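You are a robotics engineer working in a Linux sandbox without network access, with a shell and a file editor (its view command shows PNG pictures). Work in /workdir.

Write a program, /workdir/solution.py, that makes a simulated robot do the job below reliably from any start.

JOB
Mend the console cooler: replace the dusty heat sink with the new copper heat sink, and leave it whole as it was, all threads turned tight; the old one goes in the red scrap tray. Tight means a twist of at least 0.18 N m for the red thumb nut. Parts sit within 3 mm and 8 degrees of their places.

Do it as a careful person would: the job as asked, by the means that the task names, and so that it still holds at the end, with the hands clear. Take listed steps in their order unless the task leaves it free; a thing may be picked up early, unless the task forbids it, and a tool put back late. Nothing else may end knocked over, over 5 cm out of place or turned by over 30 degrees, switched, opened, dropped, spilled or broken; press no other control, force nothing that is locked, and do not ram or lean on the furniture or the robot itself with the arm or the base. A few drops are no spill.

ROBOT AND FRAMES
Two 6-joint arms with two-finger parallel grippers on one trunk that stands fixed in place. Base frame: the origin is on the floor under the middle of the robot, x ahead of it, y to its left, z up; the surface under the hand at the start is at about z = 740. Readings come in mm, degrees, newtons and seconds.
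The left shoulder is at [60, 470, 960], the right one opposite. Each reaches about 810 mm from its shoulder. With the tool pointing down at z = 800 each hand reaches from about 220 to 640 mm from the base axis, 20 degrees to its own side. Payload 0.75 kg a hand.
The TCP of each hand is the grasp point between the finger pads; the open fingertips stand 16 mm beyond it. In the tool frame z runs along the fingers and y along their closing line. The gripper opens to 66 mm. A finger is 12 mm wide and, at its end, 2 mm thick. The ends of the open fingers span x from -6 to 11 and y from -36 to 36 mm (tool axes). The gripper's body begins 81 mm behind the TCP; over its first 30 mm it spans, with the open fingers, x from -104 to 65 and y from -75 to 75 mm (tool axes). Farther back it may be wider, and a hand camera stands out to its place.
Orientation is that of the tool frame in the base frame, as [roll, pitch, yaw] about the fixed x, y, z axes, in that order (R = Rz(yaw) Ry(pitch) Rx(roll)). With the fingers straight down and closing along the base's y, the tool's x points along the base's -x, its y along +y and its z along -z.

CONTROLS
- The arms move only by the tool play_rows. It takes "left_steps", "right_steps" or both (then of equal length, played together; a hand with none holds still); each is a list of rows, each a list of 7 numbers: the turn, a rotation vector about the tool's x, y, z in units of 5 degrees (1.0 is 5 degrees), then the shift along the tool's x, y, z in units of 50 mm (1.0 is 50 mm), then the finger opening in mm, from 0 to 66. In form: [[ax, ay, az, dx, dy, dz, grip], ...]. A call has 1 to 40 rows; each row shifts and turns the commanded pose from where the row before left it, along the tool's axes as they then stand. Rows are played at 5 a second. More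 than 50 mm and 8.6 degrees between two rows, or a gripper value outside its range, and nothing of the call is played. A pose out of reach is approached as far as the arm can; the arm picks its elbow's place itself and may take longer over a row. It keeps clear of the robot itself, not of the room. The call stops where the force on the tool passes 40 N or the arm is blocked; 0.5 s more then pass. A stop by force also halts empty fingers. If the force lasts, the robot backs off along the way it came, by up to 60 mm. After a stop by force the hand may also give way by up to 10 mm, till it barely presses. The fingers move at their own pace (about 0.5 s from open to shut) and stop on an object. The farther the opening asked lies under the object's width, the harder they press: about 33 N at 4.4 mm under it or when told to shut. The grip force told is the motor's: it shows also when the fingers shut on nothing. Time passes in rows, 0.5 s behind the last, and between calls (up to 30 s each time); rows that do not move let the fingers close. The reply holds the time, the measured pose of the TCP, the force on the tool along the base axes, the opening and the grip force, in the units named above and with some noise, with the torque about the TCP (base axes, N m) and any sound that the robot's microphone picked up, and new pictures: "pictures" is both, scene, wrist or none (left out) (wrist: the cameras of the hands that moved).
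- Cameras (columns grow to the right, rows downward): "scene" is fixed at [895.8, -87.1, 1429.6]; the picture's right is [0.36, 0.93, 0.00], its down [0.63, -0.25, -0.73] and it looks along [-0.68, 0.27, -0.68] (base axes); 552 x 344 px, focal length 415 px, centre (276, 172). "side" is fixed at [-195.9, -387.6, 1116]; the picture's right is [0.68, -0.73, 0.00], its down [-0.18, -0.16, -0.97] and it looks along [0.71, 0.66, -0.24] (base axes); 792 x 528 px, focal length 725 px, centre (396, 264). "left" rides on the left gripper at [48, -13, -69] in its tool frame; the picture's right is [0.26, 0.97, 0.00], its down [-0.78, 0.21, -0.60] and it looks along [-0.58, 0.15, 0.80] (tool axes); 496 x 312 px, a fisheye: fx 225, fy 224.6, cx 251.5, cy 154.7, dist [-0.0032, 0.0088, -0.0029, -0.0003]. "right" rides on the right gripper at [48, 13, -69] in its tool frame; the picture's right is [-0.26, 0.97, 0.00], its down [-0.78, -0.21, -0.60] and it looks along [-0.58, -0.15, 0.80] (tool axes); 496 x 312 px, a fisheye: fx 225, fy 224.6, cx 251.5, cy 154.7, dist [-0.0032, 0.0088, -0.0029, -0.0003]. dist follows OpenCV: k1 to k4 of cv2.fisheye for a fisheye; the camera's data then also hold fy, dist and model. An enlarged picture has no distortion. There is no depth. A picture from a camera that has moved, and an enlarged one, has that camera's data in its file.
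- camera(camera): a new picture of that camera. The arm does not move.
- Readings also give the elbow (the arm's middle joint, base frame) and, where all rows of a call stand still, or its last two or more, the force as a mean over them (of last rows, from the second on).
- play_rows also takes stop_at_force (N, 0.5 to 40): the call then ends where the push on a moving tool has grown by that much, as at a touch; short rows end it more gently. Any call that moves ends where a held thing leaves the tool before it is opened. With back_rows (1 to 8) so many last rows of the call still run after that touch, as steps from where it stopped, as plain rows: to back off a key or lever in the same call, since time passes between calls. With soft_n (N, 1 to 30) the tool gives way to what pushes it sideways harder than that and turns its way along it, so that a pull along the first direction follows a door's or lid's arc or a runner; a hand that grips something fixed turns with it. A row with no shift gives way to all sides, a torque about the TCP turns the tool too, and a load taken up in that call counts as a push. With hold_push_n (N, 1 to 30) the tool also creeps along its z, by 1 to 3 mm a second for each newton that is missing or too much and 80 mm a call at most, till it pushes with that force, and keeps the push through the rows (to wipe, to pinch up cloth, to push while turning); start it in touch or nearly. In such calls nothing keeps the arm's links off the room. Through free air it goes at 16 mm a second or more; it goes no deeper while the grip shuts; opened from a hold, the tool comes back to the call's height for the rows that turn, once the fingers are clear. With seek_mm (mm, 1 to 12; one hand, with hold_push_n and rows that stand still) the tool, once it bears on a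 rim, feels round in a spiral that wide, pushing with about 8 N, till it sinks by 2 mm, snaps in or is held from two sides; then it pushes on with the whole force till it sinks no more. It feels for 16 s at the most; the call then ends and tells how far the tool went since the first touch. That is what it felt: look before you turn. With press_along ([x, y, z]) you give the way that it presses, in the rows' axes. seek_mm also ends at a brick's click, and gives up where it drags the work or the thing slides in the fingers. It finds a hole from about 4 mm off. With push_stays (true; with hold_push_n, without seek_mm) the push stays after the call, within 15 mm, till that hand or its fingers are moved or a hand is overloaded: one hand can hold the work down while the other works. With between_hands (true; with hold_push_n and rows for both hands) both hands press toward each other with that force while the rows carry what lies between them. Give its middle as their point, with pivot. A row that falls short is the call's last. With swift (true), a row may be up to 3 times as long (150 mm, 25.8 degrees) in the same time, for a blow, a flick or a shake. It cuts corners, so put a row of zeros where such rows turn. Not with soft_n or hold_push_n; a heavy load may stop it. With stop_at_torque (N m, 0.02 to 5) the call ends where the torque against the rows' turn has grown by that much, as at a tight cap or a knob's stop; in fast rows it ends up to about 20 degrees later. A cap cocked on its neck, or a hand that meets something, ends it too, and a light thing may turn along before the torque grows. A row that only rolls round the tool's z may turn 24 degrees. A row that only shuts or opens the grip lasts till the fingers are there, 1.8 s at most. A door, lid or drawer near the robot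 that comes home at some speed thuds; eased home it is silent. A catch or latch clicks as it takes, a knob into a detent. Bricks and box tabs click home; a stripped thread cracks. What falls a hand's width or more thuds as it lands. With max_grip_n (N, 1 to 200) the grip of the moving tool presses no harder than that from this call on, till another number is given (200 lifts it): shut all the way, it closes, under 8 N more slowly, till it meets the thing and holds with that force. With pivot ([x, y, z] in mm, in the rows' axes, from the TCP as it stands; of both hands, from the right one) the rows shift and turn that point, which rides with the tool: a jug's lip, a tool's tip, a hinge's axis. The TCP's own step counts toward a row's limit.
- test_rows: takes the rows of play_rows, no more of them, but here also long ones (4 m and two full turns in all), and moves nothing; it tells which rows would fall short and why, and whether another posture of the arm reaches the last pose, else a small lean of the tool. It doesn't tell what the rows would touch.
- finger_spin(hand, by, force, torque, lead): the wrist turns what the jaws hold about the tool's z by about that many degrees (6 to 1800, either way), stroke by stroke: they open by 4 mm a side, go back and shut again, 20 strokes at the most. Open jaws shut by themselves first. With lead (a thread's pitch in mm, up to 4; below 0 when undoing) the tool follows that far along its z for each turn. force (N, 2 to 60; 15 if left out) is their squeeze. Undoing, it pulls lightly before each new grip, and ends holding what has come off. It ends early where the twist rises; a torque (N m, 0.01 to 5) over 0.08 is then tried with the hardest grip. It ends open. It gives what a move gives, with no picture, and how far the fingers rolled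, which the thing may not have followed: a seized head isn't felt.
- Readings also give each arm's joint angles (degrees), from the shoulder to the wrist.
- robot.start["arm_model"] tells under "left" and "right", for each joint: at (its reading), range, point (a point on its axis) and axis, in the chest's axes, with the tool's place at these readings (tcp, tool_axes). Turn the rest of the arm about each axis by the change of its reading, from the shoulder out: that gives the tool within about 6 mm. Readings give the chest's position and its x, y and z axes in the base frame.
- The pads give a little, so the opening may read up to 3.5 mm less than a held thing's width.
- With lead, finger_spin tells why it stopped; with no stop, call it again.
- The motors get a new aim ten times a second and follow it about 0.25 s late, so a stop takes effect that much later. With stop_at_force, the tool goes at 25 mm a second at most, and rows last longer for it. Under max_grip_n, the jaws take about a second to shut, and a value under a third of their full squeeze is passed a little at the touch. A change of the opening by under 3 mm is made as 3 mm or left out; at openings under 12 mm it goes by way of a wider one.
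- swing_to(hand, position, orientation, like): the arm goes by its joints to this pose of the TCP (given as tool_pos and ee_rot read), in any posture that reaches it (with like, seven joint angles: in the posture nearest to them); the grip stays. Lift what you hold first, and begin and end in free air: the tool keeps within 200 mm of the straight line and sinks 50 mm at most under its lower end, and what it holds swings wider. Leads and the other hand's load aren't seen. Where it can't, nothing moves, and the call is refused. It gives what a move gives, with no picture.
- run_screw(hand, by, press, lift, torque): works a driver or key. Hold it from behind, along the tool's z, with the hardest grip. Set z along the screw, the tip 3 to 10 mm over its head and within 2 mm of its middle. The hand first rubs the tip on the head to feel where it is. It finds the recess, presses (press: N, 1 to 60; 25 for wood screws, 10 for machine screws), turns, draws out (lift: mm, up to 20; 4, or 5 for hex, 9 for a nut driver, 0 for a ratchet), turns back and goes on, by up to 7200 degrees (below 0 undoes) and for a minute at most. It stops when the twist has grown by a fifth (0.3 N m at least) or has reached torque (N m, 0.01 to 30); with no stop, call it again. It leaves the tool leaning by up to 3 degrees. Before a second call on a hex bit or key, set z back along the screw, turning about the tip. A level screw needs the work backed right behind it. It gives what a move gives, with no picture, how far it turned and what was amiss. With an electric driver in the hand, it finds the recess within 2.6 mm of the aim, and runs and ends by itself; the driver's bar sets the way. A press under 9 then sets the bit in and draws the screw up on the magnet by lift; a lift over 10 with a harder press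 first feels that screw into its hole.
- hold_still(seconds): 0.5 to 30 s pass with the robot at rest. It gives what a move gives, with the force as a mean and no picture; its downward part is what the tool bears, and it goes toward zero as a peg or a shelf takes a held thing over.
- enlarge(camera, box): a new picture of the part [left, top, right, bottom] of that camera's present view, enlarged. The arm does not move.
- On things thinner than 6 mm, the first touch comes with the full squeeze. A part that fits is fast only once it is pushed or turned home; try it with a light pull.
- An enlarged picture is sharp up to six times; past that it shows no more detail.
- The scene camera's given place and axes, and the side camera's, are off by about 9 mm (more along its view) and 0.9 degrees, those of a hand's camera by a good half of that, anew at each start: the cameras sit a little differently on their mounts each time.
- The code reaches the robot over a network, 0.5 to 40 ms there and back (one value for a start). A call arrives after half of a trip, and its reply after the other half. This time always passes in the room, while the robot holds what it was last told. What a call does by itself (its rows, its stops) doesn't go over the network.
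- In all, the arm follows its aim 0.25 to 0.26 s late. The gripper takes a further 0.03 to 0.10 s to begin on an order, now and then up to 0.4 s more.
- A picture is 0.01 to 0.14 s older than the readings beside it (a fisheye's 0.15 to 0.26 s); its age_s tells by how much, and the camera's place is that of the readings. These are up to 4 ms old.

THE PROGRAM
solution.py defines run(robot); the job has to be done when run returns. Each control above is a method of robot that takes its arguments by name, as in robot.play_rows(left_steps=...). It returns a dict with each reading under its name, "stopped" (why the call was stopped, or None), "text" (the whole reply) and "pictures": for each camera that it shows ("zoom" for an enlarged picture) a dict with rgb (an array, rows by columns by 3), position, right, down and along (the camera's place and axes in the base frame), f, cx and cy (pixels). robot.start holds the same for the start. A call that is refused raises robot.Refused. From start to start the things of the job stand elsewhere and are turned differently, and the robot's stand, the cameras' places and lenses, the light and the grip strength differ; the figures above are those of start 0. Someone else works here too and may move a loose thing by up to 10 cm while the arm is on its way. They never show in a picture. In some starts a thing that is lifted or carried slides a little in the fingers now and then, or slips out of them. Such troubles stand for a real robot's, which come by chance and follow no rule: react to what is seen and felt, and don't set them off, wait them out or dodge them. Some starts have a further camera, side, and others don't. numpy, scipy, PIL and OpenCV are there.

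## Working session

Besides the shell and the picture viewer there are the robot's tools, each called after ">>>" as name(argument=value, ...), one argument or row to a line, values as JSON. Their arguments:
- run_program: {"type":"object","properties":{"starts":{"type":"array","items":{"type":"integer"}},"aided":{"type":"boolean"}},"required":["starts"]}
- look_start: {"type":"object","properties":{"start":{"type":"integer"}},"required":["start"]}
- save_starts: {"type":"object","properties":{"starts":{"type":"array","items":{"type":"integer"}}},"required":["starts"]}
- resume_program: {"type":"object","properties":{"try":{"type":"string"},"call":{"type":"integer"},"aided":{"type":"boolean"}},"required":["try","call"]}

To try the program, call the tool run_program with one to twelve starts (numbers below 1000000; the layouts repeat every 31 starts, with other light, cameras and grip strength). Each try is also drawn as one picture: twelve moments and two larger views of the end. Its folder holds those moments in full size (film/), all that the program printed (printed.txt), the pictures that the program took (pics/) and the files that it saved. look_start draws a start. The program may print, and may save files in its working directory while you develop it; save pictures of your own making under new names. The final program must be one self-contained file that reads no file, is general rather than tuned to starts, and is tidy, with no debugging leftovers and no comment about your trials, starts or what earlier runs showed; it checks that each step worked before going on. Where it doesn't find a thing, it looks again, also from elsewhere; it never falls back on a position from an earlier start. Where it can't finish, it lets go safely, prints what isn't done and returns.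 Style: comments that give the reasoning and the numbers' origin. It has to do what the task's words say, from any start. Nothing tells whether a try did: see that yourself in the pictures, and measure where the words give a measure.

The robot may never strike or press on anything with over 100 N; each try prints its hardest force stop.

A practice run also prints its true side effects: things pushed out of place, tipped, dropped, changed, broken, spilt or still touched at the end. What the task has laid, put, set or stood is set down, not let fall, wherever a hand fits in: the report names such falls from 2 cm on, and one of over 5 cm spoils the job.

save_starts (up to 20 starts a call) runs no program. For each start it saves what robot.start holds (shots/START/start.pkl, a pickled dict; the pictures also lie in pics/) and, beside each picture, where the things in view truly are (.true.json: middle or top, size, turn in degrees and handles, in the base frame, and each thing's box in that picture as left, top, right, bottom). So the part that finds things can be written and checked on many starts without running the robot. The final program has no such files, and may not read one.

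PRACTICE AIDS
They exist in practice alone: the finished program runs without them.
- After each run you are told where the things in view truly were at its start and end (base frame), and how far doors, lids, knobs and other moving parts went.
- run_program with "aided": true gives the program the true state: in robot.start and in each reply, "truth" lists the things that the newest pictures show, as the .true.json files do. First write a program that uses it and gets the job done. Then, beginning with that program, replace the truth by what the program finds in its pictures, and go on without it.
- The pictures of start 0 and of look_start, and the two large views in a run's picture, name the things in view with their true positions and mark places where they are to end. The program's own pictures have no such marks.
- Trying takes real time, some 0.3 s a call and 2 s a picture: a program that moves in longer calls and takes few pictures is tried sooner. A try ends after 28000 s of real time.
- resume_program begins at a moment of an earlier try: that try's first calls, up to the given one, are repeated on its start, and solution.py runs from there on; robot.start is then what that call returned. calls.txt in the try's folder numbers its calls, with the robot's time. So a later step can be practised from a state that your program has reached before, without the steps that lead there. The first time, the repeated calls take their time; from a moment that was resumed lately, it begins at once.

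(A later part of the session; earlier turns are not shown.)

```bash
cd /workdir/dev; cat p7_eyes.py
```

```text
# ---------------------------------------------------------------------------
# The workplace: where everything is, and how that is found out
# ---------------------------------------------------------------------------

HIGH = 1040.0               # the TCP's height for looking round: over the leaflet's top
FOUND = 0.5                 # share of a thing's edges that a fit has to find


def upright(point, yaw=0.0):
    """Tool pose with the fingers straight down."""
    return shift(*point) @ rot_z(yaw) @ rot_y(180)


def raised(T, by):
    return shift(z=by) @ T


def leaned(T, point, towards, angle):
    """T turned about the point, so that what is above the point leans towards a place."""
    axis = np.cross((0, 0, 1), np.asarray(towards) - point)
    return shift(*point) @ pose(turn=angle * axis / norm(axis)) @ shift(*-np.asarray(point)) @ T


class Workplace:
    def __init__(self, robot):
        self.robot = robot
        self.arms = [Arm(robot, 'left'), Arm(robot, 'right')]
        self.arm = None         # the one at work; the other waits at its own side
        self.things = make_things()
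        (self.board, self.console, self.tray, self.dusty, self.copper,
         self.collar, self.fan, self.bar, *self.nuts) = self.things
        for part in (self.dusty, self.collar, self.fan, self.bar, *self.nuts):
            part.seated = True
        self.held = None        # the thing in the fingers
        self.in_hand = None     # and its pose in the tool's frame
        self.fixtures = [(stand_shape(), np.eye(4))]
        self.leaflet = None     # its pose
        # Bare ground, in cells of 2 mm in the board's frame: from the board's near edge (the
        # table ends there) to behind the leaflet's foot, and 140 mm beyond either end.
        self.xs, self.ys = np.arange(-450.0, 451, 2), np.arange(-120.0, 341, 2)
        self.bare, self.seen = np.zeros((2, len(self.ys), len(self.xs)), bool)

    # --- getting about ---

    def go(self, *poses, **options):
        """Moves the working arm through free air."""
        if not self.arm.move(*poses, **options):
            raise Trouble(f'the {self.arm.side} arm was stopped: {self.arm.reply["stopped"]}')

    def go_home(self, arm):
        self.arm = arm
        home = upright((300, np.sign(SHOULDER[arm.side][1]) * 380, HIGH))
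        self.travel(arm.rolled(home, 0), HIGH)

    def use(self, arm):
        """Makes this the working arm, and calibrates it as soon as the console is known."""
        if arm is not self.arm:
            self.go_home(self.arm)
            self.arm = arm
        if not arm.calibrated and self.console.T is not None:
            self.calibrate()

    def travel(self, T, level):
        """Up to the level, across, and down to the pose; round the leaflet's corner if need be."""
        way = [raised(end, max(level - end[2, 3], 0)) for end in (self.arm.tool, T)]
        if self.leaflet is not None and level < HIGH - 1:
            behind = [max(apply(inv(self.leaflet), end[:3, 3])[1] + 30, 0) for end in way]
            way[1:1] = [shift(*-depth * self.leaflet[:3, 1]) @ end
                        for depth, end in zip(behind, way) if depth]
        self.go(*way, T)

    def view_pose(self, arm, point, height, yaw=None, roll=0.0, lean=0):
        """A pose, leaning no more than it must, that shows the point clear of the fingers.

        The view is free between the tool's own direction and 29 degrees from it. The point is
        put at 14 degrees; the camera sits 48 mm beside the TCP and 69 mm behind it.
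        """
        for angle in range(lean, 46, 3):
            far = (height - point[2]) / np.cos(np.radians(angle))
            T = leaned(upright(point + (0, 0, far), yaw or 0.0), point, SHOULDER[arm.side], angle)
            for T in [arm.rolled(T, roll)] if yaw is None else [T, T @ rot_z(180)]:
                T = T @ shift(0.25 * (far + 69) - 48)
                if arm.reaches(T, 5):
                    return T
        return None

    # --- seeing things ---

    def place(self, thing, T):
        """Notes a thing's pose. What sits in the console goes with it."""
        if thing is self.console:
            for part in self.things:
                if part.seated:
                    part.T = T @ (part.seat if part.T is None else inv(thing.T) @ part.T)
        thing.T = T

    def in_front(self):
        """The fingers and what they hold, as fit_shape takes what may hide a thing."""
        hand = inv(self.arm.mount)
        return ([(fingers_shape(self.arm.opening), hand, 1.5)]
                + ([(self.held.shape, hand @ self.in_hand, 1.5)] if self.held else []))

    def screens(self, view, thing):
        """All that may hide the thing: the hand, and whatever reaches higher than its foot."""
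        foot = -np.inf if thing.T is None else thing.T[2, 3] + 2
        return self.in_front() + [
            (other.shape, inv(view.pose) @ other.T, 0.0) for other in self.things[1:]
            if other not in (thing, self.held) and other.T is not None
            and other.T[2, 3] + other.size[2] > foot]

    def close_up(self, points, margin):
        """A picture enlarged on the points, with margin mm round them."""
        lens = self.arm.lens
        points = apply(inv(self.arm.camera), points)
        pixels, size = lens.project(points), np.array(lens.rgb.shape[1::-1])
        scale = lens.f / np.linalg.norm(points, axis=1).mean()
        # A field of less than 125 mm would show ridges and bevels that the shapes lack.
        side = min(max(np.ptp(pixels, axis=0).max() + 2 * margin * scale, 125 * scale), size[1])
        corner = np.clip((pixels.min(0) + pixels.max(0) - side) / 2, 0, size - side)
        return self.arm.picture([int(c) for c in (*corner, *(corner + side))])

    def fit(self, view, thing, guesses, sigma):
        """The best fit of the thing from any of the guesses, in the base frame."""
        others = self.screens(view, thing)

        def attempt(guess, sigma):
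            T = inv(view.pose) @ guess
            return fit_shape(view, thing.shape, T, T @ shift(z=thing.size[2]), sigma, others)

        best = max((attempt(guess, sigma) for guess in guesses), key=lambda fit: fit.share)
        if thing in (self.dusty, self.copper):      # the fit may have locked on one fin off
            best = max([attempt(view.pose @ best.T @ shift(k * FIN_PITCH), np.minimum(sigma, 1.5))
                        for k in (-1, 0, 1)], key=lambda fit: fit.share)
        elif max(sigma[:3]) > 4:
            best = attempt(view.pose @ best.T, np.minimum(sigma, 2.5))
        best.T = view.pose @ best.T
        return best

    def see_console(self, view, spread=3.0):
        """Takes the console's pose from the picture: it is loose, and slides easily."""
        for sigma in (spread, 10.0):
            fit = self.fit(view, self.console, [self.console.T],
                           (sigma, sigma, 1.5, 0.4, 0.4, sigma / 2))
            if fit.share > FOUND:
                return self.place(self.console, fit.T)
        raise Lost(self.console)

    def see(self, thing, spread):
        """Takes a close look at a thing that should lie within spread mm of where it is noted."""
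        view = self.close_up(apply(thing.T, thing.corners()), 2 * spread + 5)
        turn = np.degrees(2 * spread / norm(thing.size[:2]))
        tilt = 0.5 if thing in self.nuts else 2
        height, tilt = (spread / 2, spread) if thing.askew else (1, tilt)
        fit = self.fit(view, thing, [thing.T], (spread, spread, height, tilt, tilt, turn))
        if fit.share < thing.least:
            raise Lost(thing)
        # A fit's tilt is uncertain by a degree or two; so little means that it lies flat.
        flat = shift(*fit.T[:3, 3]) @ rot_z(yaw_of(fit.T))
        top = shift(z=thing.size[2])
        self.place(thing, fit.T if tilt_of(fit.T) > 4 else shift(*(fit.T @ top - flat @ top)[:3, 3]) @ flat)

    def see_held(self, view):
        """Where the thing sits in the fingers. It can slide, and turn about their closing line."""
        thing, hand = self.held, inv(self.arm.mount)
        others = self.in_front()[:1]
        for spread in (2.0, 6.0):
            pitch = spread * (0.3 if thing in self.nuts else 2)     # a nut's tilt hardly shows
            fits = [fit_shape(view, thing.shape, hand @ self.in_hand @ shift(k * FIN_PITCH),
                              hand @ shift(3, 0, 12), (spread, 0.5, spread, 0.5, pitch, 1), others)
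                    for k in ((0, -1, 1) if thing in (self.dusty, self.copper) else (0,))]
            fit = max(fits, key=lambda fit: fit.share)
            if fit.share > thing.least:
                self.in_hand = inv(hand) @ fit.T
                return
        raise Trouble(f'the {thing.name} does not show in the fingers')

    def look_at_console(self):
        view = self.close_up(apply(self.console.T, self.console.corners()), 0)
        self.see_console(view)
        return view

    # --- finding things ---

    def level_at(self, point):
        """The height of the ground there."""
        if self.board.T is None:
            return BOARD
        on_board = np.abs(apply(inv(self.board.T), point)[:2]) < self.board.size[:2] / 2
        return BOARD if on_board.all() else TABLE

    def in_console(self, place):
        return (np.abs(apply(inv(self.console.T), place[:3, 3])[:2]) < (108, 88)).all()

    def candidates(self, view, thing, middle, radius, screens=()):
        """(score, pose) of what looks like the thing, best first. A part that has fallen may also
        lie on the console's circuit board, or on what is built up there."""
        cell = 3.0 if thing.size[0] > 200 else 2.0 if radius > 250 else 1.5
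        span = np.arange(-radius, radius, cell)

        def at(level):
            return TopView(view, shift(*middle[:2], level + thing.size[2]), span, span,
                           screens).matches(thing)

        found = at(TABLE if thing is self.board else BOARD)
        if thing.askew:
            found = [match for match in found if not self.in_console(match[1])]
            for height in {19.0, thing.seat[2, 3]}:
                found += [match for match in at(BOARD + height) if self.in_console(match[1])]
        return sorted(found, key=lambda match: -match[0])[:4]

    def spot(self, view, thing, middle, radius=240, least=0.05):
        """Whether the thing shows in the working hand's wide picture. If so, it is noted."""
        twins = {self.nuts[0]: self.nuts[1], self.nuts[1]: self.nuts[0], self.dusty: self.copper,
                 self.copper: self.dusty}
        for score, guess in self.candidates(view, thing, middle, radius, self.in_front()):
            twin = twins[thing].T if thing in twins else None
            if score < least or twin is not None and norm(twin[:2, 3] - guess[:2, 3]) < 24:
                continue
            if abs(guess[2, 3] - BOARD) < 1:
                guess[2, 3] = self.level_at(guess[:3, 3])
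            close = view if thing is self.board else self.close_up(apply(guess, thing.corners()), 25)
            guesses, sigma = [guess], (6, 6, 3, 1, 1, 4)
            if thing is self.console:       # the arm is not calibrated yet, and either way may fit
                guesses, sigma = [guess, guess @ rot_z(180)], (10, 10, 10, 3, 3, 4)
            elif thing in (self.dusty, self.copper):
                guesses, sigma = [guess @ rot_z(30 * k) for k in range(6)], (6, 6, 3, 6, 6, 10)
            elif thing.askew:
                guesses, sigma = [guess, raised(guess, 8)], (6, 6, 5, 8, 8, 5)
            fit = self.fit(close, thing, guesses, sigma)
            if fit.share > thing.least:
                if thing.T is not None:     # of its like-looking poses, the one nearest the last
                    turned = yaw_of(inv(fit.T) @ thing.T)
                    fit.T = fit.T @ rot_z(turned - wrap(turned, thing.period))
                self.place(thing, fit.T)
                return True
        return False

    def places_to_look(self, thing):
        """Where it was, then where the fixed cameras see its like, then all over."""
        if thing.T is not None:
            yield thing.T[:3, 3]
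        self.go_home(self.arm)
        for name in ('scene', 'side'):
            if name in self.robot.start['pictures']:
                view = View(self.robot.camera(camera=name)['pictures'][name])
                view.pose = view.told
                yield from (T[:3, 3] for _, T in self.candidates(view, thing, (400, 0), 500)[:2])
        yield from ((x, y, BOARD) for x in (330, 500) for y in (0, -250, 250, -450, 450))

    def find(self, thing):
        for point in self.places_to_look(thing):
            point = np.array((*point[:2], BOARD))
            nearest = min(self.arms, key=lambda arm: norm(SHOULDER[arm.side] - point))
            if not self.held and not (self.arm.calibrated
                                      and self.view_pose(self.arm, point, HIGH) is not None):
                self.use(nearest)
            T = self.view_pose(self.arm, point, HIGH)
            if T is not None:
                self.travel(T, HIGH)
                if self.spot(self.arm.picture(), thing, point):
                    return
        raise Trouble(f'the {thing.name} is nowhere to be seen')

    # --- calibration ---

    def calibrate(self):
        """Finds where the camera sits on the hand, and the errors of the joints' zeros.

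        The fingers give the first. The second follows from views of the console from all
        round, for it lies level and still. The second arm is fitted to the first one's console.
        """
        arm, console = self.arm, self.console
        known = any(other.calibrated for other in self.arms)
        start, mount, sights = shift(*console.T[:2, 3], BOARD) @ rot_z(yaw_of(console.T)), None, []

        def misfits(x):
            C, lens = start @ pose(x[12:15], (0, 0, x[15])), mount @ pose(x[6:9], x[9:12])
            # A degree counts as 3 mm, which it is at the distance of the views.
            gaps = [six(inv(forward(arm.side, q + x[:6])) @ C @ inv(lens @ T)) * (1, 1, 1, 3, 3, 3)
                    for q, T in sights]
            trust = (0.7, 0.7, 0.7, 0.5) if known else (50, 50, 0.7, 20)
            return np.concatenate([*gaps, x / np.r_[[5] * 6, [1] * 3, [0.5] * 3, trust]])

        for x, height, roll, lean in ((0, 230, 0, 0), (-30, 215, 100, 0), (40, 175, -60, 9),
                                      (0, 190, -150, 0), (0, 165, 20, 0)):
            T = self.view_pose(arm, apply(console.T, (x, 0, 30)), BOARD + height, None, roll, lean)
            if T is None:
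                continue
            self.travel(T, BOARD + 165)
            if mount is None:
                mount = arm.mount = self.see_fingers()
            view = self.close_up(apply(console.T, console.corners()), 10)
            # Errors of the joints turn the whole view about the hand.
            seen, hand = inv(view.pose) @ console.T, inv(arm.mount)
            for spread in (12 if len(sights) < 2 else 5, 2.5):
                self.place(console, view.pose @ seen)
                fit = fit_shape(view, console.shape, seen, hand, [spread] * 3 + [spread / 4] * 3,
                                self.screens(view, console))
                seen = fit.T
            if fit.share > FOUND:
                sights.append((arm.read_q, seen))
            x = least_squares(misfits, np.zeros(16)).x
            arm.zeros, arm.mount = x[:6], mount @ pose(x[6:9], x[9:12])
            self.place(console, start @ pose(x[12:15], (0, 0, x[15])))
        if len(sights) < 3 or np.abs(misfits(x)).max() > 4:
            raise Lost(console)
        arm.calibrated = True

    def see_fingers(self):
        """The camera's pose on the hand. Its turn is told well, its place only to some mm."""
        arm = self.arm
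        view, T = arm.picture((130, 50, 370, 290)), inv(arm.mount)
        for spread in (7, 2):
            fit = fit_shape(view, fingers_shape(min(arm.opening, OPEN)), T, T @ shift(*arm.mount[:3, 3]),
                            [spread] * 3 + [0.4] * 3)
            T = fit.T
        return inv(T) if fit.share > FOUND else arm.mount

    # --- the first look round ---

    def survey(self):
        for arm in self.arms:
            self.go_home(arm)
        self.find(self.console)
        self.use(self.arm)
        self.travel(self.view_pose(self.arm, self.console.T[:3, 3], HIGH, yaw_of(self.console.T) + 90),
                    HIGH)
        if not self.spot(self.arm.picture(), self.board, self.console.T[:3, 3], 520):
            self.find(self.board)
        if self.board.T[0, 1] < 0:          # its y is to point away from the robot
            self.board.T = self.board.T @ rot_z(180)
        self.board.T = shift(*self.board.T[:2, 3], TABLE) @ rot_z(yaw_of(self.board.T))
        for x, y in ((-300, -10), (-60, 180), (260, 170), (220, 0)):
            point = apply(self.board.T, (x, y, 12))
            T = self.view_pose(self.arm, point, HIGH, yaw_of(self.board.T) + 90)
            if T is not None:
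                self.travel(T, HIGH)
                view = self.arm.picture()
                bare, seen = self.ground_in(view)
                self.bare, self.seen = self.bare | bare, self.seen | seen
                for thing in (self.tray, self.copper):
                    if thing.T is None:
                        self.spot(view, thing, point, least=0.12)
        self.bare = ndimage.binary_closing(np.pad(self.bare, 2, 'edge'))[2:-2, 2:-2]    # grain
        self.find_leaflet()
        for thing in (self.tray, self.copper):
            if thing.T is None:
                self.find(thing)

    def ground_in(self, view):
        """The cells that show bare board or mat (no edges, and their colour), and all that show."""
        top = TopView(view, self.board.T @ shift(z=6), self.xs, self.ys, self.in_front())
        x, y = np.meshgrid(self.xs, self.ys)
        plain = ndimage.binary_erosion(top.seen & (np.abs(top.edges) < 0.35), border_value=1)
        on_board, bare = (np.abs(x) < 310) & (np.abs(y) < 120), np.zeros_like(plain)
        for zone, colour in ((on_board, self.board.colour), (~on_board, (-0.2, 0.2, 4.5))):
            alike = plain & zone & (top.likeness(colour) > 0.25)
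            if alike.any():
                usual = np.median(top.colour[alike], axis=0)
                bare |= plain & zone & (top.likeness(usual, (0.08, 0.08, 0.6)) > 0.25)
        return bare, top.seen

    def taken(self, view, thing, place):
        """The share of a spot that something has come to cover since the ground was mapped."""
        bare, seen = self.ground_in(view)
        x, y = np.meshgrid(self.xs, self.ys)
        cells = apply(inv(place) @ self.board.T, np.stack([x, y, 0 * x], -1))[..., :2]
        spot = (np.abs(cells) < thing.size[:2] / 2 + (2, 8)).all(-1)
        shown = spot & ndimage.binary_erosion(seen, iterations=4)
        return (shown & ~bare).sum() / (shown.sum() + 20), spot

    def find_leaflet(self):
        """Its foot is the line behind the board with bare mat before it and none behind it."""
        covered = np.where(self.bare, -1, self.seen * 1) * (self.ys > 130)[:, None]
        across, back = np.mgrid[-200:201:20, -22.5:60:15].reshape(2, -1)
        x, y, yaw = np.mgrid[-200:201:10, 130:300:4, -24:25:2].reshape(3, -1, 1)
        spots = x + 1j * y + (across + 1j * back) * np.exp(1j * np.radians(yaw))
        cells = [(spots.imag - self.ys[0]) / 2, (spots.real - self.xs[0]) / 2]
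        best = (ndimage.map_coordinates(covered, cells, order=0) @ np.sign(back)).argmax()
        self.leaflet = self.board.T @ pose((x[best, 0], y[best, 0], 0), (0, 0, yaw[best, 0]))
        self.fixtures.append((leaflet_shape(), self.leaflet))
```

```bash
cd /workdir/dev; cat p9_job.py
```

```text
# ---------------------------------------------------------------------------
# The job
# ---------------------------------------------------------------------------

CARRY = BOARD + 122         # a carried part's foot passes over the nuts on their studs
GRIP = 20                   # N: firm for parts of a few hundred grams, and harmless to the fins
HARDEST = 200               # this limit leaves the grip its full force
END_ROLL = 166              # a stroke on a nut runs from one such roll to the other
PITCH = 1.0                 # of the studs' thread
TIGHT = 0.28                # N m: 0.18 are asked for, and the wrist's measure is off by up to 0.06


class Job(Planner):

    # --- feeling the way down ---

    def lower(self, T, heights):
        """Goes down through the heights over the pose. Where it bears, it tells how high it is.

        Each stage starts from the measured pose, which keeps the hand on its line. Bearing on
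        something, the hand stays over its aim and the force grows by about 3 N a millimetre.
        """
        arm = self.arm
        for height in heights:
            step = np.clip(norm(raised(T, height)[:3, 3] - arm.tool[:3, 3]) / 2, 1.5, 4)
            done = arm.move(raised(T, height), step=step, free=False)
            self.check_held()
            over = arm.tool[2, 3] - T[2, 3]
            if not done or over - height + (arm.push - 3) / 3 > 4:
                arm.play([arm.slack()])
                return over
        return None

    def centre(self, T, within):
        """Friction leaves a move up to 3 mm off; a few more bring the hand nearer."""
        for _ in range(4):
            off = (inv(T) @ self.arm.tool)[:3, 3]
            if norm(off[:2]) < within and abs(off[2]) < 1.5:
                return
            self.go(T, step=4)

    def check_held(self):
        """Raises Lost if the fingers no longer hold the part."""
        thing = self.held
        if thing and abs(self.arm.opening + 0.7 - thing.size[1]) > 2.5:
            thing.T, self.held = self.arm.tool @ self.in_hand, None
            raise Lost(thing)

    def go(self, *poses, **options):
        try:
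            super().go(*poses, **options)
        finally:
            self.check_held()

    def look_in_hand(self):
        view = self.arm.picture((100, 0, 400, 300))
        self.check_held()
        self.see_held(view)
        return view

    # --- picking up and putting down ---

    def take(self, thing, grasp):
        arm = self.arm
        arm.grip = OPEN
        self.travel(thing.T @ shift(z=50) @ grasp, CARRY + 19)
        for height, spread in ((50, 6.0), (18, 2.0)):
            if height < 50:
                arm.grip = opening_for(thing)
                self.go(thing.T @ shift(z=height) @ grasp, step=10)
            if not thing.seated:
                self.see(thing, spread)
            elif height < 50:
                self.look_at_console()
            if not self.can_hold(arm, thing, thing.T, grasp, -2, 0):
                raise Trouble(f'the {thing.name} cannot be gripped as planned')
        for height in (10, 5):
            self.go(thing.T @ shift(z=height) @ grasp, step=4)
        if self.lower(thing.T @ grasp, (2, 0)) is not None:
            raise Lost(thing)
        self.centre(thing.T @ grasp, 1.5)
        arm.play([arm.slack(), 0, 0], max_grip_n=GRIP)
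        self.held, self.in_hand = thing, inv(grasp)
        self.check_held()
        seated, thing.seated, thing.askew = self.in_console(thing.T), False, False
        start = arm.tool
        free = thing.entry if seated else 0
        for height in (3, 7, *np.arange(15, free + 15, 15)):
            self.go(raised(start, height), step=2 if height < 10 else 4, free=False)
        self.go(raised(start, free + 20), step=6, free=False)

    def carry(self, place, height):
        T = raised(place @ inv(self.in_hand), height)
        self.travel(T, CARRY + T[2, 3] - height - place[2, 3])

    def release(self):
        arm, thing = self.arm, self.held
        thing.T, self.held = arm.tool @ self.in_hand, None
        arm.play([opening_for(thing)])
        self.go(raised(arm.tool, 25), step=6)

    def lay(self, thing, place):
        """Sets the held thing down on the ground or in the tray."""
        in_tray = inv(self.tray.T) @ place
        self.carry(place, 60)
        view = self.look_in_hand()
        if norm(in_tray[:2, 3]) < 40:
            self.see(self.tray, 6.0)
            place = self.tray.T @ in_tray
        else:
            share, cells = self.taken(view, thing, place)
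            if share > 0.3:
                self.bare &= ~cells
                raise Trouble(f'the spot for the {thing.name} is no longer bare')
        T = place @ inv(self.in_hand)
        self.go(raised(T, 25), step=8)
        over = self.lower(T, (12, 5, *range(2, -11, -3)))
        if over is None or over > 7:
            self.bare &= ~self.taken(view, thing, place)[1]
            raise Trouble(f'the {thing.name} did not land where the ground should be')
        self.release()

    def seat(self, thing, place):
        """Puts the held part into the console, and tells whether it went in.

        Part and console are measured in one picture, so most errors of the hand cancel. Chamfers
        and pointed pins take up 1.5 mm. If the part still bears on a rim, it is lifted and tried
        again, later a little to each side.
        """
        in_console, rest = inv(self.console.T) @ place, THREAD * (thing in self.nuts)
        self.carry(place, thing.entry + 14)
        for aside in ((0, 0), (0, 0), (1.2, 0), (-1.2, 0), (0, 1.2), (0, -1.2)):
            self.see_console(self.look_in_hand())
            place = self.console.T @ shift(*aside) @ in_console
            T = place @ inv(self.in_hand)
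            if not self.can_hold(self.arm, thing, place, inv(self.in_hand), -2, 0):
                break
            for height in (9, 6, 4, 3.5, 3, 3, 3):
                self.go(raised(T, thing.entry + height), step=3)
                miss = apply(self.arm.tool @ self.in_hand, thing.marks) - apply(place, thing.marks)
                if height <= 4 and np.abs(miss[:, :2]).max() < 0.6:
                    break
            entering = thing.entry + np.arange(1, -8, -2)
            over = self.lower(T, [*entering[entering > rest + 4], *np.arange(entering[-1] - 6, rest + 4, -6),
                                  *(rest + np.arange(3, -8, -2))])
            if over is not None and abs(over - rest) < 2.5:
                self.release()
                return True
            self.go(raised(T, thing.entry + 12), step=4, free=False)
        return False

    def check_seated(self, thing, place):
        """Whether the part lies in its seat; its pose is noted either way."""
        in_console = inv(self.console.T) @ place @ shift(z=THREAD * (thing in self.nuts))
        view = self.look_at_console()
        seat = self.console.T @ in_console
        fit = self.fit(view, thing, [seat], (2, 2, 2) + (0.5 if thing in self.nuts else 2,) * 3)
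        if fit.share < thing.least:
            raise Lost(thing)
        off = six(inv(seat) @ fit.T)
        thing.seated = norm(off[:2]) < 2.2 and abs(off[2]) < 2.2 and norm(off[3:]) < 4
        thing.T, thing.askew = seat if thing.seated else fit.T, not thing.seated
        return thing.seated

    def move_once(self, thing, goals):
        """One pick and place towards one of the poses that goals() lists, or else to a free spot.
        Tells whether the thing has arrived."""
        arm, grasp, place, last = self.plan(thing, goals and goals())
        if arm is not self.arm:
            self.use(arm)       # its calibration shifts what is noted, so the plan is made anew
            return False
        if not self.held:
            self.take(thing, grasp)
        if not self.in_console(place):
            self.lay(thing, place)
            return last and (goals is None or self.check_in_tray(thing))
        place = min(goals(), key=lambda goal: norm(six(inv(place) @ goal)))
        if self.seat(thing, place):
            return self.check_seated(thing, place)
        self.lay(thing, self.plan(thing, None)[2])      # a new grasp may suit better
        return False

    def check_in_tray(self, thing):
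        self.see(thing, 2.0)
        self.see(self.tray, 3.0)
        off = (inv(self.tray.T) @ thing.T)[:3, 3]
        return np.abs(off[:2]).max() < 30 and off[2] < 10 and tilt_of(thing.T) < 8

    # --- when something goes wrong ---

    def persist(self, attempt, *details):
        """Repeats the attempt till it tells that it has worked, and recovers from its troubles."""
        trouble = None
        for _ in range(10):
            try:
                if trouble:
                    print('Trying again:', trouble)
                    self.recover(trouble)
                trouble = None
                if attempt(*details):
                    return
            except Trouble as new:
                trouble = new
        raise trouble or Trouble('ten attempts did not do it')

    def back_off(self):
        """Draws the hand up, clear of everything. Fingers that hold no part let go first."""
        arm = self.arm
        if not self.held and arm.grip == 0:
            arm.play([min(arm.opening + 12, OPEN)])
        self.go(raised(arm.tool, 25), step=4, free=False)
        self.go(raised(arm.tool, max(CARRY + 19 - arm.tool[2, 3], 0)), step=10)

    def recover(self, trouble):
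        self.back_off()
        if isinstance(trouble, Lost):
            thing = trouble.thing
            thing.askew = thing.seat is not None
            if not self.held:
                self.arm.grip = OPEN
            self.find(thing)
            thing.seated = False

    # --- the thumb nuts ---

    def spin_pose(self, arm, nut, roll):
        """The grasp for turning a nut. At the end of its reach the hand leans a little; the round
        nut then rolls between the pads as in a universal joint."""
        head = apply(nut.T, (0, 0, 9))
        for lean in range(13):
            T = leaned(nut.T @ grasp_of(nut, 0, 0) @ shift(0.5), head, SHOULDER[arm.side], lean)
            if all(arm.reaches(raised(arm.rolled(T, 0), height), 2) for height in (0, 25)):
                return arm.rolled(T, roll), lean
        return None, np.inf

    def rise_of(self, nut):
        """How far the nut is taken to stand over its seat."""
        return (inv(self.console.T @ nut.seat) @ nut.T)[2, 3]

    def see_nut(self, nut, turned):
        """Notes the nut's rise after a turn. The count of the turns tells it better than a picture,
        which is off by up to 0.8 mm; but the picture shows a nut that has not followed."""
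        rise = self.rise_of(nut) - turned / 360 * PITCH
        view = self.look_at_console()
        seat = self.console.T @ nut.seat
        fit = self.fit(view, nut, [raised(seat, min(rise, THREAD))], (1, 1, 2, 0.3, 0.3, 1))
        if fit.share < nut.least:
            raise Lost(nut)
        seen = (inv(seat) @ fit.T)[2, 3] + 0.45     # against the shaded side, it fits that much low
        off = seen - min(rise, THREAD)
        nut.T = raised(seat, min(rise + 0.6 * (off - np.clip(off, -0.9, 0.9)), THREAD))
        return seen

    def come_to(self, nut, roll):
        self.use(min(self.arms, key=lambda arm: self.spin_pose(arm, nut, 0)[1]
                     + (0 if arm.calibrated else 4) + 0.5 * (arm is not self.arm)))
        T, _ = self.spin_pose(self.arm, nut, roll)
        if T is None:
            raise Trouble(f'the {nut.name} is out of reach')
        self.arm.grip = opening_for(nut)
        self.travel(raised(T, 25), CARRY + 19)
        self.look_at_console()
        for height in (14, 7, 3):
            self.go(raised(self.spin_pose(self.arm, nut, roll)[0], height), step=4)

    def grip_nut(self, nut, force):
        self.arm.play([self.arm.slack(), 0, 0], max_grip_n=force)
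        if abs(self.arm.opening + 0.7 - nut.size[1]) > 2.5:
            raise Trouble(f'the fingers missed the {nut.name}')

    def stroke(self, nut, by, force):
        """One turn of the wrist on the nut; by > 0 does it up. The hand is centred anew each time,
        since a nut that is held off the axis creeps out of the pads."""
        arm, start = self.arm, -np.sign(by) * END_ROLL
        self.centre(self.spin_pose(arm, nut, start)[0], 0.8)
        self.grip_nut(nut, force)
        if not arm.play(arm.rolls(start, start + by)):
            raise Trouble(f'the fingers slid off the {nut.name}')
        turned = arm.read_q[5] - start
        arm.play([opening_for(nut) - 5, *arm.rolls(arm.read_q[5], start)])
        self.see_nut(nut, turned)

    def undo(self, nut):
        """Turns the nut till it rests on the stud's tip. Only breaking it loose takes force."""
        self.come_to(nut, END_ROLL)
        for _ in range(12):
            rise = self.rise_of(nut)
            self.stroke(nut, -2 * END_ROLL, HARDEST if rise < 0.5 else 12)
            if rise > THREAD - 0.7:         # that stroke ended well past the thread's end
                self.go(raised(self.arm.tool, 20), step=6)
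                return True
        raise Trouble(f'the {nut.name} does not come off')

    def run_down(self, nut):
        """Turns the nut down till it just clears the bar. The bar rocks on the fan like a see-saw,
        so neither nut may press on it before the other is there too."""
        self.come_to(nut, -END_ROLL)
        for _ in range(12):
            by = 360 * self.rise_of(nut) / PITCH
            if by < 45:
                self.go(raised(self.arm.tool, 20), step=6)
                return True
            self.stroke(nut, min(by, 2 * END_ROLL), 12)
        raise Trouble(f'the {nut.name} does not go down its thread')

    def twist_up(self, nut):
        """Turns the nut till it takes the twist TIGHT, and tells how far the hand went.

        On the nut's corners the pads slip at 0.2 N m; on the next flats they hold 0.4. A hand that
        slips for long rolls off the nut sideways, so it grips anew when it has strayed 2.5 mm.
        """
        arm, turned = self.arm, 0.0
        self.come_to(nut, -END_ROLL)
        for _ in range(10):
            self.centre(self.spin_pose(arm, nut, -END_ROLL)[0], 0.8)
            friction = 0.0
            for _ in range(3):
                arm.play([arm.aim @ rot_z(3), arm.grip])
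                friction += arm.twist / 3
            self.grip_nut(nut, HARDEST)
            start, roll, twist = arm.tool, arm.read_q[5], 0.0
            while (twist < TIGHT and arm.read_q[5] < END_ROLL - 12 and arm.opening > nut.size[1] - 2.5
                   and abs((inv(arm.tool) @ start)[0, 3]) < 2.5):
                # The twist grows by 0.009 N m a degree, so these steps pass TIGHT by little.
                if not arm.play([arm.aim @ rot_z(12 if twist < 0.08 else 6), 0, 0]):
                    raise Trouble(f'the fingers slid off the {nut.name}')
                twist = arm.twist - friction
            turned += arm.read_q[5] - roll
            arm.play([opening_for(nut) - 5])
            nut.T = self.console.T @ nut.seat
            if twist >= TIGHT:
                if abs(self.see_nut(nut, 0)) > 2:
                    raise Trouble(f'the {nut.name} is stuck above the bar')
                self.go(raised(arm.tool, 20), step=6)
                return turned
            arm.play(arm.rolls(arm.read_q[5], -END_ROLL))
            self.look_at_console()
        raise Trouble(f'the {nut.name} does not get tight')

    def tighten(self):
        """The nuts in turn, till one of them is found tight again after the other's turn."""
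        for count in range(6):
            if self.twist_up(self.nuts[1 - count % 2]) < 45 and count > 1:
                return True
        return False

    # --- the whole job ---

    def keep_spots(self):
        """The largest parts choose first, lest the small ones break up the room."""
        for part in (self.collar, self.dusty, self.bar, self.fan, *self.nuts):
            part.spot = next(self.parking(self.arm, part, grasp_of(part, 0, 0), 2.0), None)

    def look_round(self):
        self.survey()
        self.keep_spots()
        return True

    def steps(self):
        """(words, method, its arguments) of each step."""
        yield 'look the workplace over', self.look_round
        for nut in self.nuts:
            yield f'undo the {nut.name}', self.undo, nut
            yield f'take off the {nut.name}', self.move_once, nut, None
        for part in (self.bar, self.fan, self.collar):
            yield f'take off the {part.name}', self.move_once, part, None
        yield 'put the dusty heat sink in the tray', self.move_once, self.dusty, self.tray_places
        for part in (self.copper, self.collar, self.fan, self.bar):
            yield f'fit the {part.name}', self.move_once, part, lambda: self.seats(part)
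        for nut in self.nuts:
            yield f'put on the {nut.name}', self.move_once, nut, lambda: self.seats(nut)
            yield f'run down the {nut.name}', self.run_down, nut
        yield 'tighten the thumb nuts', self.tighten
```

```bash
cd /workdir/dev; cat x_dbg.py e9.py mk.sh res.py ed.py; grep "probe" ../runs/028_start0/log.txt | cut -c1-900
```

```text
# ---- development only: logging round the real classes ----
import pickle, time, traceback
np.set_printoptions(precision=2, suppress=True, linewidth=170)
LOG=[]; TRUTH={}; PICS=[]; FITS=[]; NOW=[0]
class Spy:
    def __init__(s,robot): s.r=robot; s.start=robot.start; s.Refused=robot.Refused; s.n=0; s.keep(robot.start)
    def keep(s,out):
        NOW[0]=out.get('time',NOW[0])
        if out.get('truth'): TRUTH['now']=out['truth']
    def __getattr__(s,n):
        f=getattr(s.r,n)
        def g(**k):
            w0=time.time(); out=f(**k); s.keep(out); s.n+=1
            LOG.append(dict(wall=time.time()-w0,call=n,args=k,out={a:b for a,b in out.items() if a!='pictures'}))
            if out.get('pictures'): PICS.append((len(LOG),list(out['pictures'].values())[0]))
            extra=[l for l in out.get('text','').split('\n') if l and not l.startswith(('left_','right_','chest','time','left joints allow','right joints allow')) and n not in('enlarge','camera')]
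            extra=[e for e in extra if 'joints allow' not in e]
            if extra or out.get('stopped'): say('   TEXT',out.get('stopped'),extra)
            return out
        return g
TXT=[]
def say(*a): TXT.append(' '.join(map(str,('%4d %5.0f'%(len(LOG),NOW[0]),)+a)))
_fs=fit_shape
def fit_shape(view,shape,guess,frame,sigma,others=()):
    f=_fs(view,shape,guess,frame,sigma,others); f.dbg=(view,shape,f.T.copy(),others); RECENT.append(f); del RECENT[:-9]; return f
RECENT=[]
def note_fit(name,f,W):
    view,shape,T,others=f.dbg
    px=view.project(seen_edges(view,shape,T,others)[0]) if f.count else np.zeros((0,2))
    k=[i for i,(n,p) in enumerate(PICS) if p['rgb'] is view.raw][-1]
    FITS.append(dict(pic=k,name=name,share=f.share,px=px.astype(np.float32),T=T,pose=getattr(view,'pose',None),mount=W.arm.mount,opening=W.arm.opening)); return k
_vi=View.__init__
def _init(s,p): _vi(s,p); s.raw=p['rgb']
View.__init__=_init
_fit=Workplace.fit
def fit_(W,view,thing,guesses,sigma):
    f=_fit(W,view,thing,guesses,sigma); k=note_fit(thing.name,f,W)
    say('  fit p%d'%k,thing.name,'%.2f'%f.share,f.count,'moved',six(inv(guesses[0])@f.T).round(1)); return f
Workplace.fit=fit_
_cand=Workplace.candidates
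def cand_(W,view,thing,*a):
    c=_cand(W,view,thing,*a); say('  cand p%d'%(len(PICS)-1),thing.name,[('%.2f'%s,int(T[0,3]),int(T[1,3])) for s,T in c]); return c
Workplace.candidates=cand_
_cal=Workplace.calibrate
def cal_(W):
    try: _cal(W)
    finally: say('calibrated',W.arm.side,W.arm.zeros,W.arm.mount[:3,3],'console',W.console.T[:3,3],'%.1f'%yaw_of(W.console.T))
Workplace.calibrate=cal_
_sh=Workplace.see_held
def sh_(W,view):
    before=W.in_hand
    try: _sh(W,view)
    finally:
        f=max(RECENT[-3:] if W.held in (W.dusty,W.copper) else RECENT[-1:],key=lambda f:f.share); k=note_fit('held',f,W)
        say('  held p%d'%k,W.held.name,'%.2f'%f.share,f.count,'moved',six(inv(before)@W.in_hand).round(1))
Workplace.see_held=sh_
_low=Job.lower
def low_(W,T,hs):
    n=len(LOG); o=_low(W,T,hs); a=W.arm; rows=[]
    for l,h in zip(LOG[n:],hs):
        r=l['out']; R=shift(*r[a.side+'_tool_pos']); R[:3,:3]=Rotation.from_euler('xyz',r[a.side+'_ee_rot'],degrees=True).as_matrix()
        d=forward(a.side,joints(a.side,R)+a.zeros)[:3,3]-T[:3,3]; rows.append('%g:%.1f(%.1f,%.1f)%.0f'%(h,d[2],d[0],d[1],r[a.side+'_force'][2]))
    say('  lower',None if o is None else '%.1f'%o,' '.join(rows)); return o
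Job.lower=low_
_plan=Planner.plan
def plan_(W,t,g):
    o=_plan(W,t,g); say('  plan',t.name,o[0].side,'lean %.0f'%(180-tilt_of(o[1])),o[2][:3,3].round(),'%.0f'%yaw_of(o[2]),o[3]); return o
Planner.plan=plan_
_sn=Job.see_nut
def sn_(W,n,*a):
    r=_sn(W,n,*a); say('  rise %.1f -> %.1f'%(r,W.rise_of(n))); return r
Job.see_nut=sn_
def dump(W):
    open('log.txt','w').write('\n'.join(TXT)+'\n')
    for n,p in PICS: p['rgb']=cv2.imencode('.jpg',np.asarray(p['rgb']),[1,97,cv2.IMWRITE_JPEG_SAMPLING_FACTOR,cv2.IMWRITE_JPEG_SAMPLING_FACTOR_444])[1]
    pickle.dump(dict(log=LOG,pics=PICS,fits=FITS,bare=W.bare,things={t.name:t.T for t in W.things}),open('log.pkl','wb'))
_pl=Arm.play
def pl_(a,aims,**k):
    r=_pl(a,aims,**k)
    if 'max_grip_n' in k: say('  grip %.1f'%a.opening,a.reply[a.side+'_gripper_force'],a.reply[a.side+'_force'],a.tool[:3,3].round(1))
    elif a.grip==0 and len(aims)>8 and abs(a.read_q[5])>160 or 'stop_at_torque' in k: say('  rolled to %.0f'%a.read_q[5],a.opening,a.reply[a.side+'_wrist_torque'],a.reply[a.side+'_force'],a.tool[:3,3].round(1))
    return r
Arm.play=pl_
_go=Job.go
def go_(W,*p,**k):
    try: _go(W,*p,**k)
    finally:
        if k.get('free') is False: say('  lift miss',(W.arm.tool-p[-1])[:3,3].round(1),W.arm.reply[W.arm.side+'_force'],W.arm.opening)
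Job.go=go_

_tk=Workplace.taken
def tk_(W,*a):
    r=_tk(W,*a); say('  taken %.2f'%r[0]); return r
Workplace.taken=tk_
_rec=Job.recover
def rec_(W,t):
    say('RECOVER',t,'|',truth_line()); return _rec(W,t)
Job.recover=rec_
def truth_line():
    t=TRUTH.get('now') or []; t=t['things'] if isinstance(t,dict) else t
    return '; '.join('%s %d %d %d y%d t%d'%(x['name'].split()[-1] if 'sink' not in x['name'] else x['name'][:6],*x['centre'],x['yaw'],x['tilt']) for x in t if 'centre' in x and 'leaflet' not in x['name'] and 'board' not in x['name'])
TW=[]
_tw=Arm.twist.fget
def tw_(a):
    r=_tw(a); TW.append('%.0f:%.2f'%(a.read_q[5],r)); return r
Arm.twist=property(tw_)
_tu=Job.twist_up
def tu_(W,n):
    try: return _tu(W,n)
    finally: say('  twist',n.name,*TW); TW.clear()
Job.twist_up=tu_
RESUME=None
#RESUME#
def state(W): return dict(things=[(t.T,t.seated,t.spot) for t in W.things],arms=[(a.zeros,a.mount,a.lag,a.aim,a.grip,a.calibrated) for a in W.arms],arm=W.arms.index(W.arm),bare=W.bare,leaflet=W.leaflet)
def restore(W,s):
    for t,v in zip(W.things,s['things']): t.T,t.seated,t.spot=v
    for a,v in zip(W.arms,s['arms']): a.zeros,a.mount,a.lag,a.aim,a.grip,a.calibrated=v
    W.arm=W.arms[s['arm']]; W.bare=s['bare']; W.leaflet=s['leaflet']; W.fixtures.append((leaflet_shape(),W.leaflet))
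def run(robot):
    import zlib,base64
    robot=Spy(robot); t0=time.process_time(); first=None; n0=0
    if RESUME:
        first,n0,s,pics=pickle.loads(zlib.decompress(base64.b64decode(RESUME)))
        robot.start=dict(robot.start,pictures={k:dict(p,rgb=np.zeros(p['rgb'],np.uint8)) for k,p in pics.items()})
    S={'pics':{k:dict(p,rgb=np.asarray(p['rgb']).shape) for k,p in robot.start['pictures'].items()}}
    W=Job(robot)
    if RESUME: restore(W,s)
    try:
        for name,*step in W.steps():
            if first and name!=first: continue
            first=None
            if W.arm: S[name]=(n0+len(LOG),pickle.loads(pickle.dumps(state(W))))
            say('STEP',name); W.persist(*step)
        W.go_home(W.arm); print('done')
    except Exception: print(name); print(traceback.format_exc()[-300:]); say(traceback.format_exc())
    finally: dump(W); pickle.dump(S,open('states.pkl','wb')); print('cpu',time.process_time()-t0)
#!/bin/bash
# mk.sh files... : concatenates the solution's pieces and the extra files
cd /workdir/dev; cat $(LC_ALL=C ls p[0-9]*_*.py) "$@" > ../solution.py; python3 -m py_compile ../solution.py && wc -l ../solution.py
"res.py run stepword : builds solution.py for resume_program"
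import sys,pickle,glob,zlib,base64,os
d=glob.glob('/workdir/runs/'+sys.argv[1]+'*')[0]; S=pickle.load(open(d+'/states.pkl','rb'))
name=[k for k in S if sys.argv[2] in k][0]; n,s=S[name]
b=base64.b64encode(zlib.compress(pickle.dumps((name,n,s,S['pics'])))).decode()
open('/tmp/e9r.py','w').write(open(sys.argv[3] if len(sys.argv)>3 else 'e9.py').read().replace('#RESUME#','RESUME=%r'%b))
os.system('./mk.sh x_dbg.py /tmp/e9r.py'); print(os.path.basename(d),name,'call',n)
def sub(f,*pairs):
    s=open(f).read()
    for a,b in zip(pairs[::2],pairs[1::2]):
        assert s.count(a)==1,(f,s.count(a),a)
        s=s.replace(a,b)
    open(f,'w').write(s)
def cut(f,a,b,new):
    s=open(f).read(); i=s.index(a); j=s.index(b,i) if b else len(s)
    open(f,'w').write(s[:i]+new+s[j:])
 307   728 probe second thumb nut 200 yaw 92.0 (154.0, -87.0, 846.0, [839.0, 854.0]) -3/-2:1.4,-0.29,26.0,-0.1 -8/-6:1.2,-0.34,26.0,-0.1 -14/-11:0.7,-0.23,26.0,-0.0 -19/-17:0.6,-0.12,26.0,-0.1 -24/-22:0.2,-0.10,26.0,-0.1 -30/-27:0.1,-0.09,26.0,-0.1 -35/-32:0.1,0.00,26.0,-0.1 -40/-37:0.1,-0.02,26.0,-0.1 -45/-42:0.1,-0.02,26.0,-0.1 -49/-47:0.1,-0.05,26.0,-0.1 -55/-53:0.1,-0.04,26.0,-0.1 -60/-58:0.2,-0.03,26.0,-0.2 -65/-62:0.0,-0.02,26.0,-0.2
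```

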